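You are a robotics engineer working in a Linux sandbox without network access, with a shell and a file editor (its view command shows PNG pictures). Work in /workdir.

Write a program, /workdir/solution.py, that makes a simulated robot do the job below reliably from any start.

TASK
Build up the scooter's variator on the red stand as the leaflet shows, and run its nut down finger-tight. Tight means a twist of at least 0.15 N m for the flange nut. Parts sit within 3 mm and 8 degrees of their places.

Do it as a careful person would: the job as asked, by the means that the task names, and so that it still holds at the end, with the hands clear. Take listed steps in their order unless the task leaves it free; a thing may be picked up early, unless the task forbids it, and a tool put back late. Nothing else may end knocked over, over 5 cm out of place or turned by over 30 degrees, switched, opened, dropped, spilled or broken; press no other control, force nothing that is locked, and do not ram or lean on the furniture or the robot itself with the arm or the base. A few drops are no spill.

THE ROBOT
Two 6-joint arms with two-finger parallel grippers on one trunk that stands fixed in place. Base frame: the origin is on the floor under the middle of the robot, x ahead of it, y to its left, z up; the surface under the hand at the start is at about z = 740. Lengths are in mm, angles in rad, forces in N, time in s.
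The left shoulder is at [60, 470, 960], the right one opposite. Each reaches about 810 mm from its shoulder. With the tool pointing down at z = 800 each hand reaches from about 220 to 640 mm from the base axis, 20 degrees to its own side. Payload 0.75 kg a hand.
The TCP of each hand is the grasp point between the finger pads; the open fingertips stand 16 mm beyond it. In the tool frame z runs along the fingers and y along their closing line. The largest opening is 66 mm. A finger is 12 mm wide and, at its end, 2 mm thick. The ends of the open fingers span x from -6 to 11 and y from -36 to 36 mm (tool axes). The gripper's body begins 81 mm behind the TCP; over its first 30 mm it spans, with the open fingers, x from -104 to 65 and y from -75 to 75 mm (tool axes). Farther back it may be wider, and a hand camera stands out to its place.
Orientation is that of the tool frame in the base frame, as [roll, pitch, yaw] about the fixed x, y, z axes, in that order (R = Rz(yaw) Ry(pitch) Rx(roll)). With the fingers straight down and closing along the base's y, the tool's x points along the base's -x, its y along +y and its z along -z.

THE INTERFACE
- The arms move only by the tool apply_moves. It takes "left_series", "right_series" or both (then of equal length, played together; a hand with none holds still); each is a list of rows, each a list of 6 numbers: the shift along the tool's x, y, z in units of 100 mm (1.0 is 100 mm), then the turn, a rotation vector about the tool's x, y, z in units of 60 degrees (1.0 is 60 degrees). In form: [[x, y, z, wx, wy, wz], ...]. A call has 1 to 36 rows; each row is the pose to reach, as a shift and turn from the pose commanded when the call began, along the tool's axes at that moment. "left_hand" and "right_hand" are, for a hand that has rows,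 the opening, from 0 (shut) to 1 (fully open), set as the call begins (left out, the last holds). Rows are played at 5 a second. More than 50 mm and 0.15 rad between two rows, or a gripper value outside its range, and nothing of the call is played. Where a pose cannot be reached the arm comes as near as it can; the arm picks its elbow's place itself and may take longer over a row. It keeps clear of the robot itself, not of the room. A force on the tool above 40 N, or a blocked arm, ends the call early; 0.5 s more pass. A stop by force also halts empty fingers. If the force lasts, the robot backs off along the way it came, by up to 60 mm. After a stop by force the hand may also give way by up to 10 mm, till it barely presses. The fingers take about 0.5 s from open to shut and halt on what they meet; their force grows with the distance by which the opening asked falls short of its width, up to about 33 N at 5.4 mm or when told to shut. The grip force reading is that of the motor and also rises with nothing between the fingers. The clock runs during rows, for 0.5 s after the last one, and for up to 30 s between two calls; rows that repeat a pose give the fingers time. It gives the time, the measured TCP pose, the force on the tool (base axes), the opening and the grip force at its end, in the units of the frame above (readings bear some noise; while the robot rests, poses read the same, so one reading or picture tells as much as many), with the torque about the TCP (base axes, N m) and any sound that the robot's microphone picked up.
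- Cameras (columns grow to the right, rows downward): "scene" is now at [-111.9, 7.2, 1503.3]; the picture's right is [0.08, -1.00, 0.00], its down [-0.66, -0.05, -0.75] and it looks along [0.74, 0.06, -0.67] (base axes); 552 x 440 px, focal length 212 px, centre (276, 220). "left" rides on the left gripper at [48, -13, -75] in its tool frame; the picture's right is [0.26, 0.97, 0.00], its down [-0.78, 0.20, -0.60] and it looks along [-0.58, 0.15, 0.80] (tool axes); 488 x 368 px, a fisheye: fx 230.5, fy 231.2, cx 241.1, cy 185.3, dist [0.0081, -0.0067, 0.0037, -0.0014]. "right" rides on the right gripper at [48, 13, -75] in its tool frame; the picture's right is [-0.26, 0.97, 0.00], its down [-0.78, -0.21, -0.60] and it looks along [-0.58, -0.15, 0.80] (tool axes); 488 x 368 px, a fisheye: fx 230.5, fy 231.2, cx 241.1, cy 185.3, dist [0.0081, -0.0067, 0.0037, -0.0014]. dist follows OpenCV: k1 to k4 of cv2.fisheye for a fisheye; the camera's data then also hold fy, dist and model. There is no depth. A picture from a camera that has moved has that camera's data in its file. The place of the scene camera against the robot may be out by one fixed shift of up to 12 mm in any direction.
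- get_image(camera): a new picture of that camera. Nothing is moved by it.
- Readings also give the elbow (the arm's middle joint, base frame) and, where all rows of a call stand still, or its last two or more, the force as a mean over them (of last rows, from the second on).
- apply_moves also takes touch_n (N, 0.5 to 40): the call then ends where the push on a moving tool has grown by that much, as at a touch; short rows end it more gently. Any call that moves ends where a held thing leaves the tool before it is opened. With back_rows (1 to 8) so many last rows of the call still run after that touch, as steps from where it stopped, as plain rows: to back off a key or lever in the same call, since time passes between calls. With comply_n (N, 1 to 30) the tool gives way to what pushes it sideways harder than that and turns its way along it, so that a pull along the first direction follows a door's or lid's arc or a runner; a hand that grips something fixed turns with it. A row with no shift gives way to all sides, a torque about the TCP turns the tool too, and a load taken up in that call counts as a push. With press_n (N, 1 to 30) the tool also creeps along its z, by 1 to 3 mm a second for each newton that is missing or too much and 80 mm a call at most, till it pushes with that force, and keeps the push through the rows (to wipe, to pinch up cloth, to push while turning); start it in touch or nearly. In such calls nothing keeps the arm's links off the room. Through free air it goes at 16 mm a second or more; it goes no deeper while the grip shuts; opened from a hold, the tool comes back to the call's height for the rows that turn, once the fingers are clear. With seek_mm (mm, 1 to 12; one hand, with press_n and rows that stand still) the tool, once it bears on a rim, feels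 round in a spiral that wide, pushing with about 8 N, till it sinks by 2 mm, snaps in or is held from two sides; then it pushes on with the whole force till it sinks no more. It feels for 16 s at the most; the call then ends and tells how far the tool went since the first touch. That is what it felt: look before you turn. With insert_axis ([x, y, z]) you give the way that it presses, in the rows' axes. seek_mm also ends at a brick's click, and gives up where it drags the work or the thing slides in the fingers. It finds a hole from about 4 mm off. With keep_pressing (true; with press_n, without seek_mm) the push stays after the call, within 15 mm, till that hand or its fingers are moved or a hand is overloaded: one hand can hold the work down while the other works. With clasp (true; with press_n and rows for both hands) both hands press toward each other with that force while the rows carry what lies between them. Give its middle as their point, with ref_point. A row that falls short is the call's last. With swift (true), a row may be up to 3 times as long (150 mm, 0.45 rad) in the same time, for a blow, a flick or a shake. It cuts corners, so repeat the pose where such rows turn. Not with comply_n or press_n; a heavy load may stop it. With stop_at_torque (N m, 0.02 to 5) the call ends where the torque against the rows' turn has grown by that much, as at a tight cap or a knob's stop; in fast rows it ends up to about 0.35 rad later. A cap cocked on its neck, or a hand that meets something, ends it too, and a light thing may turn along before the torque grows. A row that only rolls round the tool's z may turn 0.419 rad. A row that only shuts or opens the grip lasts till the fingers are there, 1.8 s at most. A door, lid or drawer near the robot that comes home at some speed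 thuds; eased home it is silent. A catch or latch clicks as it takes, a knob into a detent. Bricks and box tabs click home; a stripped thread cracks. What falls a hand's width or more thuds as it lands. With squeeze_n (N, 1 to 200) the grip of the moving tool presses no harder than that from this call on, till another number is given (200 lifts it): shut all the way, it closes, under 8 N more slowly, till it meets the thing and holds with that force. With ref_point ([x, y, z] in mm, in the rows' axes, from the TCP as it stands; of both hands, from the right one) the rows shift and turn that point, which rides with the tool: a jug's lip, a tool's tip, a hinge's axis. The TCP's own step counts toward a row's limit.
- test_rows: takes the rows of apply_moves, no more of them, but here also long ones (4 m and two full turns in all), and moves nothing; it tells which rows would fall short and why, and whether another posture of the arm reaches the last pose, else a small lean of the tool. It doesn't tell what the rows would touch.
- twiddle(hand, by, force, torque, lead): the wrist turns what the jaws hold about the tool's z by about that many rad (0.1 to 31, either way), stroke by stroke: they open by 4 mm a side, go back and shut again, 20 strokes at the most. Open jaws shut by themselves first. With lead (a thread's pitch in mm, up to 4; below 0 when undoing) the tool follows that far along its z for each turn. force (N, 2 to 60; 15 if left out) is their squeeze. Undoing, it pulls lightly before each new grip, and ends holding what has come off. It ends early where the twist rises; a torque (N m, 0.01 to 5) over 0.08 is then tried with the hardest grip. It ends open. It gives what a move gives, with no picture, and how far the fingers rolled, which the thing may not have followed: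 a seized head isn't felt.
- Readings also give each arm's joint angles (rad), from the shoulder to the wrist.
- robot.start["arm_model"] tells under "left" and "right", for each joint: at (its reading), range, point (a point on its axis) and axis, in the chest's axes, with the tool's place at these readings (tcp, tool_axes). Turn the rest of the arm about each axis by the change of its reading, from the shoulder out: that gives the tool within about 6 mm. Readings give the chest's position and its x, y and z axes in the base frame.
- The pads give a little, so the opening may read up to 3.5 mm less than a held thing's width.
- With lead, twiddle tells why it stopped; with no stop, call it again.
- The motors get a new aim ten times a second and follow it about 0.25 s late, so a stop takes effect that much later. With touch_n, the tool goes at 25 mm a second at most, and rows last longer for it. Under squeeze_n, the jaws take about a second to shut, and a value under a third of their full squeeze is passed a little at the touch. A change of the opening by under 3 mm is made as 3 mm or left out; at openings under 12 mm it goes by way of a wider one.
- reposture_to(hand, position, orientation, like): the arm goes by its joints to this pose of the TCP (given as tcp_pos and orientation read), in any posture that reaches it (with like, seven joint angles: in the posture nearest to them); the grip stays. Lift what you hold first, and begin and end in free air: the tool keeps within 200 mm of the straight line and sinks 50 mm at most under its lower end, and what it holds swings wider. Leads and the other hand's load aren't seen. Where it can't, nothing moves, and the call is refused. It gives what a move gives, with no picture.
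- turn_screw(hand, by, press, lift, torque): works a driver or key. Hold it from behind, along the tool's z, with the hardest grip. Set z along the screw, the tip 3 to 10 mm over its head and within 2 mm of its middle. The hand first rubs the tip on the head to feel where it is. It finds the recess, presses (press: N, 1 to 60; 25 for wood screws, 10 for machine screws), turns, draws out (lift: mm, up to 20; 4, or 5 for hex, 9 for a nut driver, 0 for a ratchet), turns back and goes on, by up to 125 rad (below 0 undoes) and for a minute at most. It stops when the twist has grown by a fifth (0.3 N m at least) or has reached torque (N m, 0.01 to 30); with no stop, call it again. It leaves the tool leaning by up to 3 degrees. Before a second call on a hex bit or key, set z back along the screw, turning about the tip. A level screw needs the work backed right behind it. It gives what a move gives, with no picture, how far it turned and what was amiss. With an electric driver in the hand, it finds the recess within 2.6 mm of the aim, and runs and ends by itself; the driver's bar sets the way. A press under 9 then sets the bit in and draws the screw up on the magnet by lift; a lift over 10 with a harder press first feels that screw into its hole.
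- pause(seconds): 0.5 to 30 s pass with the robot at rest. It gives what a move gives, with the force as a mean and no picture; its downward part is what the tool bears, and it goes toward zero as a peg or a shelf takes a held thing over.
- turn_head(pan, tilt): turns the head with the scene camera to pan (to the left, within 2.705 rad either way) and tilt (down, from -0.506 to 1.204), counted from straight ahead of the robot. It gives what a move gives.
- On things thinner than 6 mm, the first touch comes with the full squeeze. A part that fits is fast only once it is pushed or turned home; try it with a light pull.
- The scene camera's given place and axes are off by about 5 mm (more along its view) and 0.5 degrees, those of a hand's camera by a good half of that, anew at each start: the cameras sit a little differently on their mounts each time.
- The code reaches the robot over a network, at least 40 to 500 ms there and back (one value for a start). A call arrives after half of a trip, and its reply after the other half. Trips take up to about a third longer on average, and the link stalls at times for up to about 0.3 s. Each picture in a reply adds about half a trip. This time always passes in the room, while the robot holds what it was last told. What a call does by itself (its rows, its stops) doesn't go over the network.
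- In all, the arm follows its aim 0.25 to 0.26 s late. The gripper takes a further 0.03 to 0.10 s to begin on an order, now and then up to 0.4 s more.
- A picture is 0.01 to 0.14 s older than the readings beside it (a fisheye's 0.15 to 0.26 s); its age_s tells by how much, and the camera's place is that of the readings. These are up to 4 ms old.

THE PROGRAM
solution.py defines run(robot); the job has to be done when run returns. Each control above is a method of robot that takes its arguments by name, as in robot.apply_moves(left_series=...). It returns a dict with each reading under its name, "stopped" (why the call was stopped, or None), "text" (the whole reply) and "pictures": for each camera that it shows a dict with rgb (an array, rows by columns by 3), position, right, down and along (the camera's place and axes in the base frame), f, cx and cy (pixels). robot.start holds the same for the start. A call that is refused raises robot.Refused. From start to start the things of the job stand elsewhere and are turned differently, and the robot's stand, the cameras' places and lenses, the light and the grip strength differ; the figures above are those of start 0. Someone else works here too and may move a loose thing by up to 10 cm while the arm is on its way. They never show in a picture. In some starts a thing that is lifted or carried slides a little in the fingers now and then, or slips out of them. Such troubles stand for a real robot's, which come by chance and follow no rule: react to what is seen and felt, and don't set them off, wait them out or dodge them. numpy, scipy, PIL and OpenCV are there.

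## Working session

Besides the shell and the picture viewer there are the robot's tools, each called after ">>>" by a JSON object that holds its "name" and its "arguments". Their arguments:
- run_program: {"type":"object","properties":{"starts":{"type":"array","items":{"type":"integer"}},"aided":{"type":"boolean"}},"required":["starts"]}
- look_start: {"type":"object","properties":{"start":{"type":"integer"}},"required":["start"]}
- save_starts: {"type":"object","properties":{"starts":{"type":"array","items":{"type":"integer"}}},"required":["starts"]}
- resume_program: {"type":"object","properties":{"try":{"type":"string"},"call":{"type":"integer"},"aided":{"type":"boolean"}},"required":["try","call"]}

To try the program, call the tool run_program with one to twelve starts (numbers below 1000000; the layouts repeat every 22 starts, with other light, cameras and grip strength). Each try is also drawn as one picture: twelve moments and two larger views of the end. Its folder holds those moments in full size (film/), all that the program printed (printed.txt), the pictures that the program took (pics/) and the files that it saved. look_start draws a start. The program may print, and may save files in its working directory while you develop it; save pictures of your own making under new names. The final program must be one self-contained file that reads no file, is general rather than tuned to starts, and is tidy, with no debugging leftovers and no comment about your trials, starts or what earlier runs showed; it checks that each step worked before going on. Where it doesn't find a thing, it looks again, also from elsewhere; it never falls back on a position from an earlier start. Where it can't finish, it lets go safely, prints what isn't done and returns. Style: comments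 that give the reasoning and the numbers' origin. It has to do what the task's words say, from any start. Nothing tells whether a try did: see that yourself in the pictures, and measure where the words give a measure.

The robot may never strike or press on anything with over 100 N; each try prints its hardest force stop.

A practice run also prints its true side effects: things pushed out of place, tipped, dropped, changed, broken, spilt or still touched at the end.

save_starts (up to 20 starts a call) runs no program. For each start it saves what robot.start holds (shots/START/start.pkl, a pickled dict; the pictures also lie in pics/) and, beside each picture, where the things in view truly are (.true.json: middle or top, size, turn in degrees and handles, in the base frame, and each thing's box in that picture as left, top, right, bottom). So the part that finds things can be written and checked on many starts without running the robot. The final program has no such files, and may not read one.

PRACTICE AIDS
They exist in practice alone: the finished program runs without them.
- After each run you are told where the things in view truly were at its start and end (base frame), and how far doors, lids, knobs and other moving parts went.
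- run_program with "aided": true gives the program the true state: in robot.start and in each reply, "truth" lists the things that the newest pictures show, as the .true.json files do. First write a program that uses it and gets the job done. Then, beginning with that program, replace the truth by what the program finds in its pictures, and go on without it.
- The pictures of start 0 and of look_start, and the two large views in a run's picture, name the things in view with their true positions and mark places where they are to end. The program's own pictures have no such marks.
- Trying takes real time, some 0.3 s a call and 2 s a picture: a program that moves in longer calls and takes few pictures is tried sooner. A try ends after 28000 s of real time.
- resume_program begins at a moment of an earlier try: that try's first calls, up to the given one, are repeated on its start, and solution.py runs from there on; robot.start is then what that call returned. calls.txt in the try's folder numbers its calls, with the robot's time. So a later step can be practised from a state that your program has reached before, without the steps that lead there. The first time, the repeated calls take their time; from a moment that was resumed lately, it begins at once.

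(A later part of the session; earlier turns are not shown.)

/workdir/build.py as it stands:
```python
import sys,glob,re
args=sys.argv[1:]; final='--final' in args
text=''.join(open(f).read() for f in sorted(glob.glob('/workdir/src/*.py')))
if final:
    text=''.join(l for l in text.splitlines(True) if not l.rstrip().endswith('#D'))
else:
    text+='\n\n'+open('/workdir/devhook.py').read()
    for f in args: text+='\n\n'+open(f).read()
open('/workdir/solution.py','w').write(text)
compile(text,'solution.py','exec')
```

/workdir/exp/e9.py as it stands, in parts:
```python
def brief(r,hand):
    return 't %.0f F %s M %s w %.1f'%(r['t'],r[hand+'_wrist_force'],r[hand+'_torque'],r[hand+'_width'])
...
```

>>> {"name": "resume_program", "arguments": {"try": "034_start222", "call": 407}}

```text
start 222: the program ran to its end; ended at 993 s after 14 calls; force stops 0; side effects: none; picture: runs/037_start222/film.png
truly, at the start (base frame, mm): variator pulley middle [502.0, -59.0, 781.0], turned 19.0 degrees; steel boss middle [554.0, 81.0, 768.0], turned -152.0 degrees; ramp plate middle [548.0, -308.0, 761.0], turned -79.0 degrees; roller weight middle [416.0, 250.0, 747.0], turned 97.0 degrees; roller weight middle [514.0, -217.0, 759.0], turned 171.0 degrees; roller weight middle [496.0, 96.0, 759.0], turned 107.0 degrees; roller weight middle [389.0, -213.0, 747.0], turned 69.0 degrees; roller weight middle [667.0, 148.0, 747.0], turned -90.0 degrees; roller weight middle [667.0, -333.0, 747.0], turned 45.0 degrees; slide piece middle [500.0, 246.0, 758.0], turned -5.0 degrees; slide piece middle [445.0, 150.0, 758.0], turned -57.0 degrees; slide piece middle [563.0, 174.0, 758.0], turned 16.0 degrees; flange nut middle [659.0, -229.0, 752.0],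 turned 143.0 degrees; parts board middle [540.0, 165.0, 748.0], turned -90.0 degrees; duster middle [509.0, 407.0, 759.0], its own corners [[434.0, 465.0, 769.0], [487.0, 412.0, 741.0], [467.0, 349.0, 741.0], [581.0, 480.0, 741.0]], 28% lying open
truly, at the end (base frame, mm): variator pulley middle [339.0, 16.0, 781.0], turned 27.0 degrees; ramp plate middle [340.0, 16.0, 800.0], turned -92.0 degrees; slide piece middle [297.0, 42.0, 797.0], turned 147.0 degrees; slide piece middle [384.0, 39.0, 798.0], turned 27.0 degrees; parts board middle [540.0, 165.0, 748.0], turned -90.0 degrees; parts board middle [540.0, -285.0, 748.0], turned -90.0 degrees; duster middle [509.0, 407.0, 759.0], its own corners [[434.0, 465.0, 769.0], [487.0, 412.0, 741.0], [467.0, 349.0, 741.0], [581.0, 480.0, 741.0]], 28% lying open
```

>>> {"name": "resume_program", "arguments": {"try": "034_start226", "call": 375}}

```text
start 226: the program ran to its end; ended at 801 s after 14 calls; force stops 0; side effects: none; picture: runs/038_start226/film.png
truly, at the start (base frame, mm): variator pulley middle [465.0, 43.0, 781.0], turned 95.0 degrees; steel boss middle [513.0, 187.0, 768.0], turned 100.0 degrees; ramp plate middle [515.0, -100.0, 762.0], turned -176.0 degrees; roller weight middle [554.0, 208.0, 759.0], turned -23.0 degrees; roller weight middle [668.0, -263.0, 747.0], turned -74.0 degrees; roller weight middle [679.0, 355.0, 747.0], turned -132.0 degrees; roller weight middle [513.0, -230.0, 759.0], turned -150.0 degrees; roller weight middle [495.0, 384.0, 750.0], turned 170.0 degrees; roller weight middle [626.0, -149.0, 759.0], turned 179.0 degrees; slide piece middle [457.0, 209.0, 758.0], turned 102.0 degrees; slide piece middle [596.0, 375.0, 758.0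], turned 81.0 degrees; flange nut middle [614.0, -211.0, 755.0], turned 24.0 degrees; parts board middle [540.0, 265.0, 748.0], turned -90.0 degrees; parts board middle [535.0, -183.0, 748.0], turned -91.0 degrees; duster middle [509.0, 507.0, 759.0], its own corners [[434.0, 565.0, 769.0], [487.0, 512.0, 741.0], [467.0, 449.0, 741.0], [581.0, 580.0, 741.0]], 28% lying open
truly, at the end (base frame, mm): variator pulley middle [337.0, 15.0, 781.0], turned 98.0 degrees; ramp plate middle [338.0, 15.0, 799.0], turned -141.0 degrees; slide piece middle [330.0, 64.0, 797.0], turned 98.0 degrees; slide piece middle [596.0, 375.0, 758.0], turned 81.0 degrees; slide piece middle [299.0, -16.0, 797.0], turned -141.0 degrees; parts board middle [535.0, -183.0, 748.0], turned -91.0 degrees; parts board middle [540.0, 265.0, 748.0], turned -90.0 degrees
```

```bash
cd /workdir && cut -c1-140 runs/037_start222/log.txt runs/038_start226/log.txt
```

```text
  hold 0 w 19.1 0.72 0.77 101 (0.6 -0.2 -1.0 | 0.5 -0.3 0.3)
  stand in 0 left 0.90 172 (0.4 -1.5 -0.6 | 0.3 -0.1 0.0)
  feel (0, 0) over (0.2 -0.5 14.1 | 0.1 -0.1 -0.4) top 9.0
  then (1.2 0.3 3.4 | -0.1 -0.1 0.0) aim 1.0 [1.1, -2.4, 8.2]
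   press 6 (-0.2 -0.0 -2.4 | 0.2 0.0 0.1) [2.2, -2.2, 4.9]
   press 10 (0.4 0.0 -2.7 | -0.2 -0.0 0.0) [-1.8, 3.3, 11.8]
  down (1.4 0.3 -1.7 | -0.1 -0.1 0.2) [-1.8, 3.3, 11.8]
  stand in 1 left 0.84 364 (0.5 0.1 -0.7 | 0.4 -0.3 0.0)
  stand in 2 left 0.84 209 (-0.5 1.1 -1.3 | 0.3 -0.1 0.1)
  seat slide 0.69 0.76 215 [50.3 -0.5 57.0 | z 0.00 0.01 1.00 yaw -0.2] (0.3 -0.5 -0.3 | -0.4 0.0 -0.2)
  seat slide 0.67 0.77 123 [-25.7 43.0 57.3 | z 0.04 -0.07 1.00 yaw 119.9] (0.1 0.8 -0.0 | 0.3 -4.5 -0.1)
  hold 0 w 19.2 0.69 0.76 74 (0.0 -0.1 0.3 | 0.1 1.1 -0.1)
  stand in 0 left 0.89 187 (0.0 -0.1 0.7 | -0.2 -0.1 0.1)
  feel (0, 0) over (0.7 0.0 13.6 | -0.1 0.0 -0.0) top 9.0
  then (0.3 -0.5 5.9 | -0.2 -0.2 -0.0) aim 1.0 [1.3, -1.6, 8.8]
   press 6 (-1.7 -0.5 -7.7 | 0.0 0.2 -0.1) [0.7, -4.0, 3.6]
   press 10 (-0.0 -0.2 -3.4 | -0.1 -0.2 -0.0) [-1.5, 1.9, 12.6]
  down (-1.4 -1.2 -5.2 | -0.3 -0.2 -0.2) [-1.5, 1.9, 12.6]
  stand in 1 left 0.80 238 (-0.2 -0.6 0.4 | -0.0 -0.0 -0.0)
  stand in 2 left 0.81 354 (0.3 0.2 -0.2 | -0.1 0.1 0.2)
  seat slide 0.75 0.81 140 [50.4 -0.3 57.6 | z -0.00 0.02 1.00 yaw -0.8] (0.4 -0.3 0.3 | -1.1 -0.1 -0.8)
  seat slide 0.74 0.85 217 [-25.0 42.8 57.5 | z -0.01 0.00 1.00 yaw 121.8] (-0.4 0.3 0.2 | -0.4 0.3 1.8)
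```

```bash
cd /workdir && python3 build.py --final && python3 unused.py && python3 build.py
```

```text
no doc ['run', '__init__', '__init__', '__init__', 'fit_slide', 'fit_nut']
2564 lines
[]
```

>>> {"name": "run_program", "arguments": {"starts": [228,229,230,231,232,233,234]}}

```text
start 228: the program ran to its end; ended at 1182 s after 518 calls; force stops 0; side effects: none; picture: runs/039_start228/film.png
truly, at the start (base frame, mm): variator pulley middle [588.0, 45.0, 781.0], turned 174.0 degrees; steel boss middle [560.0, 190.0, 768.0], turned -74.0 degrees; ramp plate middle [659.0, -130.0, 758.0], turned 52.0 degrees; roller weight middle [644.0, 360.0, 759.0], turned -177.0 degrees; roller weight middle [390.0, -247.0, 750.0], turned -175.0 degrees; roller weight middle [606.0, 174.0, 759.0], turned -170.0 degrees; roller weight middle [623.0, -269.0, 759.0], turned 172.0 degrees; roller weight middle [654.0, 172.0, 759.0], turned -52.0 degrees; roller weight middle [587.0, -245.0, 759.0], turned -12.0 degrees; slide piece middle [495.0, 125.0, 746.0], turned -145.0 degrees; slide piece middle [537.0, 383.0, 752.0], turned 111.0 degrees; slide piece middle [448.0, 205.0, 750.0], turned 99.0 degrees; flange nut middle [539.0, -288.0, 755.0], turned 83.0 degrees; parts board middle [595.0, -189.0, 748.0], turned -89.0 degrees; parts board middle [590.0, 265.0, 748.0], turned -90.0 degrees
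truly, at the end (base frame, mm): variator pulley middle [332.0, 7.0, 781.0], turned 162.0 degrees; ramp plate middle [333.0, 7.0, 799.0], turned 41.0 degrees; slide piece middle [286.0, 23.0, 797.0], turned 161.0 degrees; slide piece middle [342.0, -42.0, 797.0], turned -79.0 degrees; slide piece middle [370.0, 40.0, 797.0], turned 41.0 degrees; flange nut middle [332.0, 7.0, 812.0], turned 88.0 degrees; duster middle [559.0, 507.0, 759.0], its own corners [[484.0, 565.0, 769.0], [537.0, 512.0, 741.0], [517.0, 449.0, 741.0], [631.0, 580.0, 741.0]], 28% lying open; parts board middle [590.0, 265.0, 748.0], turned -90.0 degrees; parts board middle [595.0, -189.0, 748.0], turned -89.0 degrees
the variator is built and its nut is tight

start 229: the program ran to its end; ended at 1171 s after 494 calls; force stops 0; side effects: none; picture: runs/039_start229/film.png
truly, at the start (base frame, mm): variator pulley middle [534.0, 74.0, 781.0], turned 3.0 degrees; steel boss middle [655.0, 278.0, 768.0], turned -151.0 degrees; ramp plate middle [510.0, -100.0, 763.0], turned -90.0 degrees; roller weight middle [588.0, 333.0, 759.0], turned -160.0 degrees; roller weight middle [419.0, -93.0, 747.0], turned 109.0 degrees; roller weight middle [415.0, 288.0, 747.0], turned -125.0 degrees; roller weight middle [636.0, -231.0, 759.0], turned -141.0 degrees; roller weight middle [629.0, 415.0, 759.0], turned -37.0 degrees; roller weight middle [435.0, -187.0, 759.0], turned -160.0 degrees; slide piece middle [445.0, 357.0, 758.0], turned -144.0 degrees; slide piece middle [421.0, 198.0, 750.0], turned -170.0 degrees; slide piece middle [550.0, 297.0, 758.0], turned 13.0 degrees; flange nut middle [536.0, -197.0, 755.0], turned -166.0 degrees; parts board middle [545.0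, 308.0, 748.0], turned -90.0 degrees; parts board middle [540.0, -135.0, 748.0], turned -90.0 degrees; duster middle [509.0, 557.0, 759.0], its own corners [[434.0, 616.0, 769.0], [487.0, 562.0, 741.0], [467.0, 499.0, 741.0], [581.0, 631.0, 741.0]], 28% lying open
truly, at the end (base frame, mm): variator pulley middle [341.0, 27.0, 781.0], turned -5.0 degrees; ramp plate middle [340.0, 27.0, 799.0], turned -126.0 degrees; slide piece middle [311.0, -14.0, 797.0], turned -125.0 degrees; slide piece middle [320.0, 72.0, 797.0], turned 116.0 degrees; slide piece middle [389.0, 23.0, 797.0], turned -6.0 degrees; duster middle [509.0, 557.0, 759.0], its own corners [[434.0, 616.0, 769.0], [487.0, 562.0, 741.0], [467.0, 499.0, 741.0], [581.0, 631.0, 741.0]], 28% lying open; parts board middle [545.0, 308.0, 748.0], turned -90.0 degrees; parts board middle [541.0, -135.0, 748.0], turned -90.0 degrees
the variator is built and its nut is tight

start 230: the program ran to its end; ended at 1585 s after 577 calls; force stops 0; side effects: none; picture: runs/039_start230/film.png
truly, at the start (base frame, mm): variator pulley middle [491.0, 7.0, 781.0], turned -8.0 degrees; steel boss middle [474.0, 221.0, 768.0], turned -17.0 degrees; ramp plate middle [464.0, -177.0, 761.0], turned 149.0 degrees; roller weight middle [473.0, 109.0, 759.0], turned -63.0 degrees; roller weight middle [561.0, -255.0, 759.0], turned -90.0 degrees; roller weight middle [504.0, 274.0, 759.0], turned 77.0 degrees; roller weight middle [637.0, -109.0, 747.0], turned 23.0 degrees; roller weight middle [647.0, 263.0, 759.0], turned 135.0 degrees; roller weight middle [659.0, -276.0, 750.0], turned 89.0 degrees; slide piece middle [525.0, 181.0, 758.0], turned -76.0 degrees; slide piece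 middle [432.0, 289.0, 758.0], turned 110.0 degrees; slide piece middle [577.0, 340.0, 746.0], turned 35.0 degrees; flange nut middle [447.0, -320.0, 755.0], turned 20.0 degrees; parts board middle [540.0, 215.0, 748.0], turned -90.0 degrees; parts board middle [540.0, -235.0, 748.0], turned -90.0 degrees; duster middle [509.0, 457.0, 759.0], its own corners [[434.0, 515.0, 769.0], [487.0, 462.0, 741.0], [467.0, 399.0, 741.0], [581.0, 530.0, 741.0]], 28% lying open
truly, at the end (base frame, mm): variator pulley middle [332.0, 13.0, 781.0], turned -13.0 degrees; ramp plate middle [332.0, 13.0, 799.0], turned -134.0 degrees; slide piece middle [297.0, -23.0, 797.0], turned -134.0 degrees; slide piece middle [318.0, 61.0, 797.0], turned 106.0 degrees; slide piece middle [380.0, 1.0, 797.0], turned -13.0 degrees; flange nut middle [332.0, 13.0, 812.0], turned 30.0 degrees; duster middle [509.0, 457.0, 759.0], its own corners [[434.0, 515.0, 769.0], [487.0, 462.0, 741.0], [467.0, 399.0, 741.0], [581.0, 530.0, 741.0]], 28% lying open; parts board middle [540.0, -235.0, 748.0], turned -90.0 degrees; parts board middle [540.0, 215.0, 748.0], turned -90.0 degrees
no nut is in sight
the variator is built and its nut is tight

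start 231: the program ran to its end; ended at 1231 s after 546 calls; force stops 0; side effects: none; picture: runs/039_start231/film.png
truly, at the start (base frame, mm): variator pulley middle [560.0, -17.0, 781.0], turned -112.0 degrees; steel boss middle [511.0, 164.0, 768.0], turned 63.0 degrees; ramp plate middle [492.0, -211.0, 763.0], turned -4.0 degrees; roller weight middle [604.0, 226.0, 759.0], turned 87.0 degrees; roller weight middle [581.0, -247.0, 759.0], turned -32.0 degrees; roller weight middle [660.0, 304.0, 747.0], turned -114.0 degrees; roller weight middle [623.0, -332.0, 759.0], turned 33.0 degrees; roller weight middle [452.0, 55.0, 750.0], turned 20.0 degrees; roller weight middle [679.0, -146.0, 750.0], turned 97.0 degrees; slide piece middle [465.0, 162.0, 758.0], turned 54.0 degrees; slide piece middle [572.0, 218.0, 758.0], turned 12.0 degrees; flange nut middle [627.0, -268.0, 755.0], turned 128.0 degrees; parts board middle [543.0, 218.0, 748.0], turned -82.0 degrees; parts board middle [531.0, -237.0, 748.0], turned -95.0 degrees
truly, at the end (base frame, mm): variator pulley middle [338.0, 18.0, 781.0], turned -113.0 degrees; ramp plate middle [338.0, 18.0, 799.0], turned 7.0 degrees; slide piece middle [308.0, 58.0, 797.0], turned 126.0 degrees; slide piece middle [388.0, 24.0, 797.0], turned 6.0 degrees; slide piece middle [318.0, -28.0, 797.0], turned -114.0 degrees; flange nut middle [338.0, 18.0, 812.0], turned 171.0 degrees; duster middle [509.0, 457.0, 759.0], its own corners [[434.0, 515.0, 769.0], [487.0, 462.0, 741.0], [467.0, 399.0, 741.0], [581.0, 530.0, 741.0]], 28% lying open; parts board middle [531.0, -237.0, 748.0], turned -95.0 degrees; parts board middle [543.0, 218.0, 748.0], turned -82.0 degrees
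the variator is built and its nut is tight

start 232: the program ran to its end; ended at 1288 s after 567 calls; force stops 0; side effects: none; picture: runs/039_start232/film.png
truly, at the start (base frame, mm): variator pulley middle [564.0, -68.0, 781.0], turned -23.0 degrees; steel boss middle [530.0, 152.0, 768.0], turned -51.0 degrees; ramp plate middle [534.0, -248.0, 763.0], turned -176.0 degrees; roller weight middle [540.0, 232.0, 759.0], turned -14.0 degrees; roller weight middle [574.0, 78.0, 759.0], turned -38.0 degrees; roller weight middle [610.0, 300.0, 747.0], turned 21.0 degrees; roller weight middle [443.0, -268.0, 759.0], turned 143.0 degrees; slide piece middle [435.0, 27.0, 746.0], turned 175.0 degrees; slide piece middle [660.0, 212.0, 750.0], turned 63.0 degrees; slide piece middle [471.0, 203.0, 758.0], turned -78.0 degrees; flange nut middle [638.0, -189.0, 755.0], turned 8.0 degrees; parts board middle [532.0, 167.0, 748.0], turned -91.0 degrees; parts board middle [540.0, -285.0, 748.0], turned -90.0 degrees; duster middle [509.0, 407.0, 759.0], its own corners [[434.0, 465.0, 769.0], [487.0, 412.0, 741.0], [467.0, 349.0, 741.0], [581.0, 480.0, 741.0]], 28% lying open
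truly, at the end (base frame, mm): variator pulley middle [330.0, 4.0, 781.0], turned -45.0 degrees; ramp plate middle [330.0, 4.0, 799.0], turned -166.0 degrees; slide piece middle [365.0, -32.0, 797.0], turned -45.0 degrees; slide piece middle [281.0, -8.0, 797.0], turned -166.0 degrees; slide piece middle [343.0, 51.0, 797.0], turned 74.0 degrees; flange nut middle [330.0, 4.0, 812.0], turned -120.0 degrees; duster middle [509.0, 407.0, 759.0], its own corners [[434.0, 465.0, 769.0], [487.0, 412.0, 741.0], [467.0, 349.0, 741.0], [581.0, 480.0, 741.0]], 28% lying open; parts board middle [540.0, -285.0, 748.0], turned -90.0 degrees; parts board middle [532.0, 169.0, 748.0], turned -91.0 degrees
the variator is built and its nut is tight

start 233: the program ran to its end; ended at 1340 s after 602 calls; force stops 0; side effects: none; picture: runs/039_start233/film.png
truly, at the start (base frame, mm): variator pulley middle [538.0, 78.0, 781.0], turned -94.0 degrees; steel boss middle [438.0, 270.0, 768.0], turned -26.0 degrees; ramp plate middle [520.0, -111.0, 763.0], turned 168.0 degrees; roller weight middle [554.0, 422.0, 759.0], turned 100.0 degrees; roller weight middle [607.0, -250.0, 759.0], turned 23.0 degrees; roller weight middle [598.0, 209.0, 759.0], turned 128.0 degrees; roller weight middle [609.0, -142.0, 759.0], turned -93.0 degrees; roller weight middle [518.0, 171.0, 747.0], turned -6.0 degrees; roller weight middle [545.0, -213.0, 759.0], turned 127.0 degrees; slide piece middle [637.0, 188.0, 746.0], turned -91.0 degrees; slide piece middle [619.0, 416.0, 758.0], turned -168.0 degrees; slide piece middle [513.0, 319.0, 758.0], turned 106.0 degrees; flange nut middle [424.0, -227.0, 755.0], turned -156.0 degrees; parts board middle [534.0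, -139.0, 748.0], turned -93.0 degrees; parts board middle [540.0, 315.0, 748.0], turned -90.0 degrees
truly, at the end (base frame, mm): variator pulley middle [341.0, 14.0, 781.0], turned -112.0 degrees; ramp plate middle [341.0, 15.0, 799.0], turned -112.0 degrees; slide piece middle [322.0, -33.0, 797.0], turned -112.0 degrees; slide piece middle [390.0, 21.0, 797.0], turned 9.0 degrees; slide piece middle [310.0, 54.0, 797.0], turned 128.0 degrees; flange nut middle [341.0, 14.0, 812.0], turned 175.0 degrees; duster middle [509.0, 557.0, 759.0], its own corners [[434.0, 615.0, 769.0], [487.0, 562.0, 741.0], [467.0, 499.0, 741.0], [581.0, 630.0, 741.0]], 28% lying open; parts board middle [540.0, 315.0, 748.0], turned -90.0 degrees; parts board middle [534.0, -139.0, 748.0], turned -93.0 degrees
a roller does not sit well
the roller is not in the fingers as planned
the variator is built and its nut is tight

start 234: the program ran to its end; ended at 1155 s after 492 calls; force stops 0; side effects: none; picture: runs/039_start234/film.png
truly, at the start (base frame, mm): variator pulley middle [563.0, 30.0, 781.0], turned 120.0 degrees; steel boss middle [636.0, 199.0, 768.0], turned 30.0 degrees; ramp plate middle [511.0, -156.0, 763.0], turned -92.0 degrees; roller weight middle [625.0, -156.0, 759.0], turned 52.0 degrees; roller weight middle [473.0, 327.0, 759.0], turned 76.0 degrees; roller weight middle [431.0, -248.0, 759.0], turned 171.0 degrees; roller weight middle [665.0, 156.0, 750.0], turned -93.0 degrees; roller weight middle [505.0, -327.0, 750.0], turned 53.0 degrees; slide piece middle [533.0, 229.0, 758.0], turned 70.0 degrees; slide piece middle [571.0, 331.0, 758.0], turned 3.0 degrees; slide piece middle [507.0, 339.0, 758.0], turned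 28.0 degrees; flange nut middle [549.0, -283.0, 755.0], turned -6.0 degrees; parts board middle [540.0, -192.0, 748.0], turned -92.0 degrees; parts board middle [540.0, 265.0, 748.0], turned -90.0 degrees
truly, at the end (base frame, mm): variator pulley middle [338.0, 10.0, 781.0], turned 123.0 degrees; ramp plate middle [338.0, 9.0, 799.0], turned -118.0 degrees; slide piece middle [312.0, 51.0, 797.0], turned 122.0 degrees; slide piece middle [315.0, -35.0, 797.0], turned -118.0 degrees; slide piece middle [387.0, 11.0, 797.0], turned 3.0 degrees; duster middle [509.0, 507.0, 759.0], its own corners [[434.0, 565.0, 769.0], [487.0, 512.0, 741.0], [467.0, 449.0, 741.0], [581.0, 580.0, 741.0]], 28% lying open; parts board middle [540.0, 265.0, 748.0], turned -90.0 degrees; parts board middle [540.0, -192.0, 748.0], turned -92.0 degrees
the variator is built and its nut is tight
```

```bash
cd /workdir && cat > b.sh <<'E'
#!/bin/bash
python3 brief.py $(cd runs; ls -d $1_*) | grep -v "held thing left\|^[0-9]* goal\|^[0-9]* drag \(left\|right\)\|is built and" | cut -c1-${2:-140}
E
chmod +x b.sh; ./b.sh 039
```

```text
===== 039_start228 300
248 feel (0, 0) over (0.1 -0.5 13.3 | 0.0 0.0 -0.4) top 9.0
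plans s175R b6 r11 r21 r15 r23 r18 r29 p92 p1 s4 s93 s5 s68 s16 n1
===== 039_start229 290
32 stand in 18 left 0.09 746 (-9.8 6.6 1.2 | 3.3 2.0 1.4)
68 pre-grasp 33 0.45 (5.0 -2.5 0.7 | 2.2 0.6 2.7)
70 hold 34 w 18.5 0.53 0.90 59 (-0.2 -0.9 2.9 | 0.7 9.0 0.3)
89 examine 44 [('roller', '0.36', '[421.7 -90.7 745.8 | z -0.23 -0.31 0.92 yaw 58.8]'), ('roller', '0.34', '[417.8 -95.2 752.5 | z -0.03 -0.
plans b23 r90 r11 r123 r11 r16 r16 r19 r25 p10 s2 s5 s3 n2
===== 039_start230 310
97 forgetting nut [ 442.1 -322.9  756.3] in view 48
263 no nut is in sight
299 stand in 156 right 0.92 196 (-1.9 -4.1 1.6 | 0.1 0.2 -1.2)
303 stand in 157 right 0.74 192 (-0.9 -4.6 1.1 | -0.1 -0.1 -1.2)
plans b1 r13 r13 r13 r122 r94 r11 r23 r137 r16 p6 s3 s4 s229R s106 s5 n1
===== 039_start231 314
plans r67 b1 r13 r18 r43 r21 r101 r15 r99 r26 p2 s3 s197 s112 s4 s7 n71 n1
===== 039_start232 337
54 stand in 23 right 0.66 758 (-0.1 -0.1 0.1 | -0.1 0.1 0.0)
60 stand in 25 left 0.66 740 (0.0 -0.0 0.0 | -0.0 -0.0 0.0)
69 stand in 30 left 0.65 608 (0.1 0.1 0.6 | -0.2 -0.1 0.0)
74 stand in 32 left 0.65 646 (-0.7 -0.9 1.2 | -0.1 0.0 -0.1)
83 stand in 36 right 0.61 500 (-0.1 -0.6 -0.3 | 0.0 -0.1 -0.1)
86 stand in 37 right 0.62 765 (-0.1 -0.0 -0.4 | 0.1 0.1 0.0)
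113 stand in 50 right 0.64 549 (0.1 0.3 -0.2 | -0.1 0.2 -0.1)
127 stand in 57 left 0.65 760 (-0.6 -0.9 1.1 | -0.1 0.1 -0.1)
149 stand in 67 left 0.67 437 (-0.5 -0.7 0.2 | -0.0 -0.1 -0.0)
172 stand in 79 right 0.67 477 (0.1 0.2 -0.4 | 0.0 0.0 -0.1)
177 stand in 82 left 0.62 562 (-0.4 -0.8 1.1 | -0.1 -0.0 -0.1)
178 seat roller 0.44 0.65 140 [-0.7 -34.7 41.5 | z 1.00 0.00 -0.03 yaw 90.2] (-1.0 0.5 -0.7 | 1.5 0.2 0.0)
183 seat roller 0.41 0.59 172 [-0.1 33.8 41.1 | z 1.00 -0.01 -0.05 yaw 89.3] (0.1 0.1 -0.1 | 2.8 -0.7 0.0)
197 stand in 89 right 0.57 279 (0.2 0.0 -0.6 | -0.1 -0.0 -0.2)
198 stand in 90 right 0.65 295 (-0.2 -0.6 0.1 | -0.1 -0.1 0.3)
207 stand in 94 right 0.65 187 (0.6 -0.0 -0.5 | -0.1 -0.1 -0.0)
212 stand in 95 right 0.60 164 (0.0 0.4 -0.3 | 0.2 -0.2 -0.1)
213 stand in 96 right 0.62 436 (-0.3 0.1 -0.0 | 0.1 0.1 0.4)
217 stand in 98 left 0.48 240 (0.0 0.1 -0.9 | 0.1 0.2 -0.6)
232 feel (0, 0) over (0.1 -0.1 13.3 | -0.2 0.0 0.1) top 9.0
238 feel (1.8, 0) over (-0.3 0.3 13.2 | 0.2 0.2 0.1) top 9.0
244 feel (-1.8, 0) over (-0.3 -0.1 12.9 | 0.1 0.1 -0.1) top 9.0
250 feel (0, 1.6) over (0.1 -0.2 13.2 | 0.2 -0.1 0.2) top 9.0
256 stand in 108 left 0.55 206 (0.1 -0.3 -0.6 | 0.4 -0.5 -1.1)
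260 stand in 110 left 0.55 215 (0.1 -0.0 -0.5 | 0.3 -0.1 -0.7)
276 stand in 118 left 0.65 332 (-0.6 -0.9 0.6 | -0.0 -0.1 0.3)
282 stand in 120 left 0.64 460 (-0.3 -1.0 0.9 | -0.2 0.0 0.0)
286 stand in 122 left 0.63 216 (-0.5 0.0 -0.4 | 0.2 0.2 -0.3)
317 stand in 135 right 0.79 236 (-0.4 -4.7 -0.3 | -0.1 -0.0 -0.0)
334 stand in 140 right 0.65 212 (-0.7 -3.2 -0.3 | 0.0 -0.1 0.1)
plans s172 b4 r13 r11 r17 r21 r110 r14 r95 r26 p1 s4 s5 s83 s6 n86 n1
===== 039_start233 351
50 pre-grasp 24 0.38 (-0.4 -1.2 0.2 | -1.3 -2.5 1.3)
66 pre-grasp 32 0.05 (17.2 -4.1 0.6 | -0.2 -3.2 0.6)
114 hold 57 w 13.9 0.69 0.72 57 (0.6 -0.1 -1.3 | -0.1 8.5 -0.3)
120 feel (0, 0) over (0.2 0.2 11.5 | -0.0 0.0 0.1) top 7.0
124 feel (0, 1.6) over (0.3 0.4 10.4 | 0.1 -0.0 0.2) top 7.0
128 feel (0, -1.6) over (-0.3 -0.5 10.2 | 0.1 0.2 -0.2) top 7.0
145 seat roller 0.32 0.44 154 [0.5 32.4 41.1 | z -1.00 -0.05 0.02 yaw -86.5] (1.2 -0.6 -0.5 | 0.2 3.0 0.0)
148 seat roller 0.29 0.36 338 [0.0 33.9 40.0 | z -1.00 0.03 0.01 yaw -91.6] (-0.7 -0.8 -0.0 | -1.4 -1.4 0.0)
149 a roller does not sit well
157 the roller is not in the fingers as planned
163 hold 77 w 18.6 0.53 0.57 70 (-1.1 -0.2 1.0 | 0.2 8.2 -0.3)
243 stand in 111 left 0.65 325 (-0.5 1.2 -0.7 | 0.1 -0.1 0.1)
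plans b3 r97 r14 r14 r17 r20 r38 r123 r131 r15 r98 r13 p9 s2 s8 s250R s106 s4 n4
===== 039_start234 296
69 seat roller 0.43 0.54 173 [0.3 33.7 41.5 | z -1.00 -0.05 -0.03 yaw -86.9] (-0.0 0.5 -0.3 | 1.6 3.1 0.0)
110 feel (0, 0) over (-0.3 -0.8 12.0 | -0.3 0.1 0.1) top 7.0
114 feel (0, 1.6) over (0.5 -0.5 10.8 | 0.2 -0.0 -0.1) top 7.0
118 feel (0, -1.6) over (-0.0 -0.3 10.3 | -0.2 -0.0 -0.2) top 7.0
plans b22 r13 r13 r14 r26 r108 r13 r92 r14 p2 s4 s3 s4 n1
```

```bash
cd /workdir && ls && ls runs | tail -5 && wc -l src/*.py && cat build.py
```

```text
b.sh
brief.py
build.py
crop.py
dev.py
devhook.py
edit.py
exp
lib0.py
mont.py
pics
replay.py
res.py
runs
shots
solution.py
src
src_v1
src_v2
src_v3
src_v4
src_v5
src_v6
start0
t1.py
t10.py
t11.py
t12.py
t13.py
t14.py
t15.py
t16.py
t17.py
t18.py
t19.py
t2.py
t20.py
t21.py
t22.py
t23.py
t24.py
t25.py
t26.py
t27.py
t28.py
t29.py
t3.py
t30.py
t31.py
t32.py
t33.py
t34.py
t35.py
t36.py
t37.py
t38.py
t39.py
t4.py
t40.py
t41.py
t42.py
t43.py
t44.py
t45.py
t46.py
t47.py
t48.py
t49.py
t5.py
t50.py
t51.py
t52.py
t53.py
t54.py
t55.py
t56.py
t57.py
t58.py
t59.py
t6.py
t60.py
t61.py
t7.py
t7x.py
t8.py
t9.py
tab.py
unused.py
vis0.py
039_start230
039_start231
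039_start232
039_start233
039_start234
   102 src/a_base.py
   113 src/b_shape.py
   152 src/c_models.py
   189 src/d_view.py
   321 src/e_arm.py
    85 src/f_colour.py
   173 src/g_bench.py
   348 src/h_find.py
   243 src/i_grasp.py
   384 src/j_job.py
   502 src/k_steps.py
  2612 total
import sys,glob,re
args=sys.argv[1:]; final='--final' in args
text=''.join(open(f).read() for f in sorted(glob.glob('/workdir/src/*.py')))
if final:
    text=''.join(l for l in text.splitlines(True) if not l.rstrip().endswith('#D'))
else:
    text+='\n\n'+open('/workdir/devhook.py').read()
    for f in args: text+='\n\n'+open(f).read()
open('/workdir/solution.py','w').write(text)
compile(text,'solution.py','exec')
```

>>> {"name": "run_program", "arguments": {"starts": [235,236,237,238,239,240,241]}}

```text
start 235: the program ran to its end; ended at 1199 s after 511 calls; force stops 0; side effects: none; picture: runs/040_start235/film.png
truly, at the start (base frame, mm): variator pulley middle [534.0, -12.0, 781.0], turned -85.0 degrees; steel boss middle [496.0, 214.0, 768.0], turned 165.0 degrees; ramp plate middle [450.0, -232.0, 759.0], turned 159.0 degrees; roller weight middle [448.0, 192.0, 759.0], turned -162.0 degrees; roller weight middle [644.0, -146.0, 759.0], turned 18.0 degrees; roller weight middle [597.0, 116.0, 759.0], turned -74.0 degrees; roller weight middle [562.0, -230.0, 759.0], turned -22.0 degrees; roller weight middle [579.0, 303.0, 759.0], turned 131.0 degrees; roller weight middle [642.0, -285.0, 759.0], turned -33.0 degrees; slide piece middle [475.0, 353.0, 749.0], turned -148.0 degrees; slide piece middle [647.0, 160.0, 758.0], turned 88.0 degrees; slide piece middle [539.0, 271.0, 758.0], turned -18.0 degrees; flange nut middle [501.0, -117.0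, 752.0], turned -22.0 degrees; parts board middle [540.0, 215.0, 748.0], turned -90.0 degrees; parts board middle [540.0, -235.0, 748.0], turned -90.0 degrees; duster middle [509.0, 457.0, 759.0], its own corners [[434.0, 516.0, 769.0], [487.0, 462.0, 741.0], [467.0, 399.0, 741.0], [581.0, 531.0, 741.0]], 28% lying open
truly, at the end (base frame, mm): variator pulley middle [341.0, 27.0, 781.0], turned -67.0 degrees; ramp plate middle [341.0, 27.0, 799.0], turned 172.0 degrees; slide piece middle [371.0, 66.0, 797.0], turned 52.0 degrees; slide piece middle [291.0, 33.0, 797.0], turned 172.0 degrees; slide piece middle [359.0, -19.0, 797.0], turned -67.0 degrees; flange nut middle [341.0, 27.0, 812.0], turned 96.0 degrees; duster middle [509.0, 457.0, 759.0], its own corners [[434.0, 516.0, 769.0], [487.0, 462.0, 741.0], [467.0, 399.0, 741.0], [581.0, 531.0, 741.0]], 28% lying open; parts board middle [540.0, -235.0, 748.0], turned -90.0 degrees; parts board middle [540.0, 215.0, 748.0], turned -90.0 degrees
the variator is built and its nut is tight

start 236: the program ran to its end; ended at 1383 s after 566 calls; force stops 0; side effects: none; picture: runs/040_start236/film.png
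truly, at the start (base frame, mm): variator pulley middle [505.0, -2.0, 781.0], turned 166.0 degrees; steel boss middle [636.0, 283.0, 768.0], turned -47.0 degrees; ramp plate middle [426.0, -202.0, 755.0], turned 117.0 degrees; roller weight middle [584.0, 157.0, 759.0], turned 59.0 degrees; roller weight middle [639.0, -342.0, 759.0], turned -174.0 degrees; roller weight middle [494.0, 286.0, 759.0], turned -142.0 degrees; roller weight middle [546.0, -339.0, 759.0], turned 175.0 degrees; roller weight middle [485.0, 163.0, 759.0], turned -96.0 degrees; roller weight middle [647.0, -294.0, 759.0], turned 109.0 degrees; slide piece middle [552.0, 218.0, 758.0], turned 136.0 degrees; slide piece middle [436.0, 107.0, 758.0], turned 148.0 degrees; slide piece middle [512.0, 222.0, 758.0], turned -14.0 degrees; flange nut middle [538.0, -262.0, 755.0], turned -27.0 degrees; parts board middle [540.0, 215.0, 748.0], turned -90.0 degrees; parts board middle [540.0, -235.0, 748.0], turned -90.0 degrees
truly, at the end (base frame, mm): variator pulley middle [332.0, 21.0, 781.0], turned 150.0 degrees; ramp plate middle [332.0, 21.0, 799.0], turned 148.0 degrees; slide piece middle [331.0, -28.0, 797.0], turned -90.0 degrees; slide piece middle [290.0, 47.0, 797.0], turned 149.0 degrees; slide piece middle [376.0, 45.0, 797.0], turned 29.0 degrees; flange nut middle [332.0, 21.0, 812.0], turned -46.0 degrees; duster middle [509.0, 457.0, 759.0], its own corners [[434.0, 516.0, 769.0], [487.0, 462.0, 741.0], [467.0, 399.0, 741.0], [581.0, 531.0, 741.0]], 28% lying open; parts board middle [540.0, -235.0, 748.0], turned -90.0 degrees; parts board middle [540.0, 215.0, 748.0], turned -90.0 degrees
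a part has slipped out of the right hand
the variator is built and its nut is tight

start 237: the program ran to its end; ended at 1400 s after 561 calls; force stops 1, the hardest at 40 N; side effects: none; picture: runs/040_start237/film.png
truly, at the start (base frame, mm): variator pulley middle [530.0, 109.0, 781.0], turned -96.0 degrees; steel boss middle [492.0, 422.0, 768.0], turned 45.0 degrees; ramp plate middle [451.0, -70.0, 758.0], turned -157.0 degrees; roller weight middle [603.0, 286.0, 759.0], turned -120.0 degrees; roller weight middle [440.0, -209.0, 759.0], turned -117.0 degrees; roller weight middle [600.0, 211.0, 759.0], turned 138.0 degrees; roller weight middle [670.0, -184.0, 747.0], turned 40.0 degrees; roller weight middle [438.0, 232.0, 759.0], turned -70.0 degrees; roller weight middle [586.0, -241.0, 759.0], turned -171.0 degrees; slide piece middle [480.0, 214.0, 758.0], turned -64.0 degrees; slide piece middle [678.0, 379.0, 746.0], turned -29.0 degrees; slide piece middle [502.0, 375.0, 758.0], turned -8.0 degrees; flange nut middle [520.0, -235.0, 755.0], turned 56.0 degrees; parts board middle [540.0, 315.0, 748.0], turned -90.0 degrees; parts board middle [541.0, -138.0, 748.0], turned -93.0 degrees
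truly, at the end (base frame, mm): variator pulley middle [338.0, 14.0, 781.0], turned -100.0 degrees; ramp plate middle [338.0, 14.0, 799.0], turned -101.0 degrees; slide piece middle [385.0, 31.0, 797.0], turned 20.0 degrees; slide piece middle [301.0, 46.0, 797.0], turned 140.0 degrees; slide piece middle [329.0, -36.0, 797.0], turned -101.0 degrees; duster middle [509.0, 557.0, 759.0], its own corners [[434.0, 615.0, 769.0], [487.0, 562.0, 741.0], [467.0, 499.0, 741.0], [581.0, 630.0, 741.0]], 28% lying open; parts board middle [540.0, 315.0, 748.0], turned -90.0 degrees; parts board middle [536.0, -148.0, 748.0], turned -88.0 degrees
a roller does not sit well
the variator is built and its nut is tight

start 238: the program ran to its end; ended at 1134 s after 524 calls; force stops 0; side effects: none; picture: runs/040_start238/film.png
truly, at the start (base frame, mm): variator pulley middle [591.0, 33.0, 781.0], turned -124.0 degrees; steel boss middle [398.0, 225.0, 751.0], turned 88.0 degrees; ramp plate middle [510.0, -150.0, 763.0], turned -90.0 degrees; roller weight middle [460.0, 220.0, 759.0], turned -89.0 degrees; roller weight middle [494.0, -269.0, 759.0], turned 128.0 degrees; roller weight middle [543.0, 232.0, 759.0], turned -77.0 degrees; roller weight middle [531.0, -286.0, 759.0], turned 176.0 degrees; roller weight middle [448.0, 296.0, 759.0], turned 25.0 degrees; roller weight middle [444.0, -287.0, 759.0], turned -100.0 degrees; slide piece middle [446.0, 121.0, 749.0], turned 30.0 degrees; slide piece middle [536.0, 324.0, 758.0], turned 72.0 degrees; slide piece middle [475.0, 343.0, 758.0], turned 80.0 degrees; flange nut middle [422.0, -187.0, 752.0], turned 95.0 degrees; parts board middle [540.0, 265.0, 748.0], turned -90.0 degrees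; parts board middle [540.0, -185.0, 748.0], turned -90.0 degrees; duster middle [509.0, 507.0, 759.0], its own corners [[434.0, 565.0, 769.0], [487.0, 512.0, 741.0], [467.0, 449.0, 741.0], [581.0, 580.0, 741.0]], 28% lying open
truly, at the end (base frame, mm): variator pulley middle [343.0, 20.0, 781.0], turned -121.0 degrees; ramp plate middle [342.0, 20.0, 799.0], turned -122.0 degrees; slide piece middle [319.0, 64.0, 797.0], turned 119.0 degrees; slide piece middle [392.0, 19.0, 797.0], turned -1.0 degrees; slide piece middle [316.0, -23.0, 797.0], turned -121.0 degrees; flange nut middle [343.0, 20.0, 812.0], turned 104.0 degrees; duster middle [509.0, 507.0, 759.0], its own corners [[434.0, 565.0, 769.0], [487.0, 512.0, 741.0], [467.0, 449.0, 741.0], [581.0, 580.0, 741.0]], 28% lying open; parts board middle [540.0, 265.0, 748.0], turned -90.0 degrees; parts board middle [540.0, -185.0, 748.0], turned -90.0 degrees
the variator is built and its nut is tight

start 239: the program ran to its end; ended at 1179 s after 516 calls; force stops 0; side effects: none; picture: runs/040_start239/film.png
truly, at the start (base frame, mm): variator pulley middle [475.0, -76.0, 781.0], turned 176.0 degrees; steel boss middle [536.0, 66.0, 768.0], turned 14.0 degrees; ramp plate middle [467.0, -217.0, 762.0], turned 176.0 degrees; roller weight middle [434.0, 80.0, 759.0], turned -89.0 degrees; roller weight middle [503.0, -371.0, 759.0], turned -112.0 degrees; roller weight middle [682.0, -346.0, 747.0], turned -70.0 degrees; roller weight middle [640.0, 264.0, 759.0], turned -116.0 degrees; roller weight middle [694.0, -431.0, 750.0], turned -154.0 degrees; slide piece middle [553.0, 272.0, 758.0], turned -23.0 degrees; flange nut middle [542.0, -350.0, 755.0], turned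 -177.0 degrees; parts board middle [540.0, -285.0, 748.0], turned -90.0 degrees; duster middle [509.0, 407.0, 759.0], its own corners [[434.0, 466.0, 769.0], [487.0, 412.0, 741.0], [467.0, 349.0, 741.0], [581.0, 481.0, 741.0]], 28% lying open
truly, at the end (base frame, mm): variator pulley middle [340.0, 9.0, 781.0], turned -176.0 degrees; ramp plate middle [339.0, 10.0, 799.0], turned -177.0 degrees; slide piece middle [367.0, -32.0, 797.0], turned -56.0 degrees; slide piece middle [362.0, 54.0, 797.0], turned 63.0 degrees; slide piece middle [290.0, 6.0, 797.0], turned -176.0 degrees; flange nut middle [340.0, 9.0, 812.0], turned -133.0 degrees; duster middle [509.0, 407.0, 759.0], its own corners [[434.0, 466.0, 769.0], [487.0, 412.0, 741.0], [467.0, 349.0, 741.0], [581.0, 481.0, 741.0]], 28% lying open; parts board middle [540.0, -285.0, 748.0], turned -90.0 degrees; parts board middle [540.0, 165.0, 748.0], turned -90.0 degrees
the variator is built and its nut is tight

start 240: the program ran to its end; ended at 1075 s after 472 calls; force stops 0; side effects: none; picture: runs/040_start240/film.png
truly, at the start (base frame, mm): variator pulley middle [586.0, 15.0, 781.0], turned -99.0 degrees; steel boss middle [578.0, 119.0, 768.0], turned 49.0 degrees; ramp plate middle [543.0, -193.0, 763.0], turned -44.0 degrees; roller weight middle [610.0, 298.0, 759.0], turned -154.0 degrees; roller weight middle [558.0, 313.0, 759.0], turned -47.0 degrees; roller weight middle [546.0, 272.0, 759.0], turned 23.0 degrees; slide piece middle [470.0, 165.0, 750.0], turned -165.0 degrees; slide piece middle [619.0, 226.0, 758.0], turned -170.0 degrees; slide piece middle [566.0, 202.0, 758.0], turned 129.0 degrees; flange nut middle [577.0, -335.0, 755.0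], turned -159.0 degrees
truly, at the end (base frame, mm): variator pulley middle [334.0, 15.0, 781.0], turned -102.0 degrees; ramp plate middle [334.0, 15.0, 799.0], turned 18.0 degrees; slide piece middle [298.0, 48.0, 797.0], turned 140.0 degrees; slide piece middle [324.0, -34.0, 797.0], turned -102.0 degrees; slide piece middle [381.0, 30.0, 797.0], turned 18.0 degrees; flange nut middle [334.0, 15.0, 812.0], turned -119.0 degrees; duster middle [559.0, 457.0, 759.0], its own corners [[484.0, 515.0, 769.0], [537.0, 462.0, 741.0], [517.0, 399.0, 741.0], [631.0, 530.0, 741.0]], 28% lying open; parts board middle [589.0, -223.0, 748.0], turned -81.0 degrees; parts board middle [590.0, 215.0, 748.0], turned -90.0 degrees
the variator is built and its nut is tight

start 241: the program ran to its end; ended at 1217 s after 540 calls; force stops 0; side effects: none; picture: runs/040_start241/film.png
truly, at the start (base frame, mm): variator pulley middle [476.0, 44.0, 781.0], turned -179.0 degrees; steel boss middle [513.0, 193.0, 768.0], turned -61.0 degrees; ramp plate middle [484.0, -281.0, 755.0], turned -119.0 degrees; roller weight middle [445.0, 310.0, 759.0], turned -163.0 degrees; roller weight middle [547.0, -97.0, 759.0], turned 124.0 degrees; roller weight middle [482.0, 375.0, 759.0], turned -117.0 degrees; roller weight middle [597.0, -286.0, 759.0], turned -139.0 degrees; roller weight middle [564.0, 186.0, 759.0], turned -63.0 degrees; roller weight middle [459.0, -47.0, 747.0], turned -151.0 degrees; slide piece middle [484.0, 277.0, 758.0], turned 177.0 degrees; slide piece middle [621.0, 138.0, 750.0], turned 9.0 degrees; slide piece middle [528.0, 252.0, 758.0], turned 130.0 degrees; flange nut middle [639.0, -255.0, 755.0], turned -84.0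 degrees; parts board middle [540.0, -185.0, 748.0], turned -90.0 degrees; parts board middle [548.0, 278.0, 748.0], turned -92.0 degrees
truly, at the end (base frame, mm): variator pulley middle [332.0, 7.0, 781.0], turned -180.0 degrees; ramp plate middle [332.0, 8.0, 799.0], turned -61.0 degrees; slide piece middle [282.0, 8.0, 797.0], turned -180.0 degrees; slide piece middle [357.0, -36.0, 797.0], turned -60.0 degrees; slide piece middle [357.0, 50.0, 797.0], turned 60.0 degrees; flange nut middle [332.0, 7.0, 812.0], turned -18.0 degrees; duster middle [509.0, 507.0, 759.0], its own corners [[434.0, 565.0, 769.0], [487.0, 512.0, 741.0], [467.0, 449.0, 741.0], [581.0, 580.0, 741.0]], 28% lying open; parts board middle [548.0, 278.0, 748.0], turned -92.0 degrees; parts board middle [540.0, -185.0, 748.0], turned -90.0 degrees
the variator is built and its nut is tight
```

```bash
cd /workdir && ./b.sh 040 2>&1 | cut -c1-220 | head -80
```

```text
===== 040_start235 290
plans b1 r12 r15 r13 r28 r24 r29 p7 s218 s95 s4 s5 s87 s4 n78 n2
===== 040_start236 308
131 feel (0, 0) over (-0.2 1.4 11.2 | 0.2 -0.2 -0.1) top 7.0
174 a part has slipped out of the right hand
212 stand in 117 left 0.61 306 (0.5 0.2 0.2 | 0.1 -0.2 0.1)
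218 stand in 118 left 0.67 339 (0.2 0.3 0.1 | 0.2 -0.3 0.2)
219 feel (0, 0) over (0.4 0.4 12.8 | 0.1 -0.0 0.1) top 9.0
plans b14 r12 r17 r12 r75 r13 r17 r74 r26 p6 p6 s2 s3 s70 n3
===== 040_start237 334
98 seat roller 0.19 0.29 170 [0.3 -34.1 41.9 | z 1.00 -0.05 0.01 yaw 87.1] (-0.4 0.9 0.3 | -0.5 -2.9 0.0)
101 seat roller 0.30 0.42 324 [-1.4 -34.1 40.5 | z 0.98 -0.03 -0.22 yaw 88.1] (-0.4 -0.5 -1.4 | 12.6 -1.9 -0.0)
102 a roller does not sit well
107 pre-grasp 49 0.64 (-1.9 -4.8 -0.7 | -2.6 0.8 2.7)
108 left arm stopped: stopped in row 3 (left hand): the force on the tool passed its limit at 40 N (the readings are from after the stop); t
229 stand in 106 left 0.65 366 (-0.0 0.5 0.6 | -0.2 0.0 -0.1)
242 stand in 113 left 0.61 159 (-0.7 0.4 0.5 | 0.0 0.3 0.3)
247 stand in 114 left 0.56 159 (-0.1 0.1 0.3 | 0.2 0.1 -0.0)
248 feel (0, 0) over (-0.2 -0.2 13.4 | 0.1 -0.0 -0.0) top 9.0
281 stand in 130 left 0.64 317 (-0.4 -0.1 1.1 | 0.2 0.2 -0.1)
plans p65 b1 r11 r11 r125 r14 r19 r21 r24 r108 r27 p1 s3 s4 s196 s115 s9 n2
===== 040_start238 303
93 seat roller 0.38 0.55 154 [29.0 -15.7 41.5 | z 0.52 0.84 0.17 yaw 148.1] (0.7 0.5 0.9 | -9.5 -1.9 0.0)
135 feel (0, 0) over (-0.3 -0.7 10.4 | -0.0 0.1 -0.0) top 7.0
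139 feel (0, 1.6) over (-0.0 -0.7 10.9 | -0.1 -0.0 -0.1) top 7.0
plans s220 b91 b1 r14 r14 r13 r13 r15 r14 p3 s84 s1 s5 s4 n21
===== 040_start239 297
plans b18 r13 r13 r25 r73 r16 r104 r23 r29 p6 s4 s10 s13 n1 n1
===== 040_start240 274
plans b20 r15 r13 r13 r18 r37 r37 p4 s6 s9 s23 n2
===== 040_start241 297
73 seat roller 0.42 0.53 172 [29.0 16.6 41.1 | z -0.50 0.86 0.02 yaw -149.7] (0.3 0.1 -0.1 | -1.3 0.3 -0.0)
148 feel (0, 0) over (0.6 -0.4 10.9 | 0.1 -0.1 -0.3) top 7.0
plans r97 b0 r15 r12 r13 r75 r13 r18 r20 p1 s3 s3 s199 s93 s8 n75 n1
```

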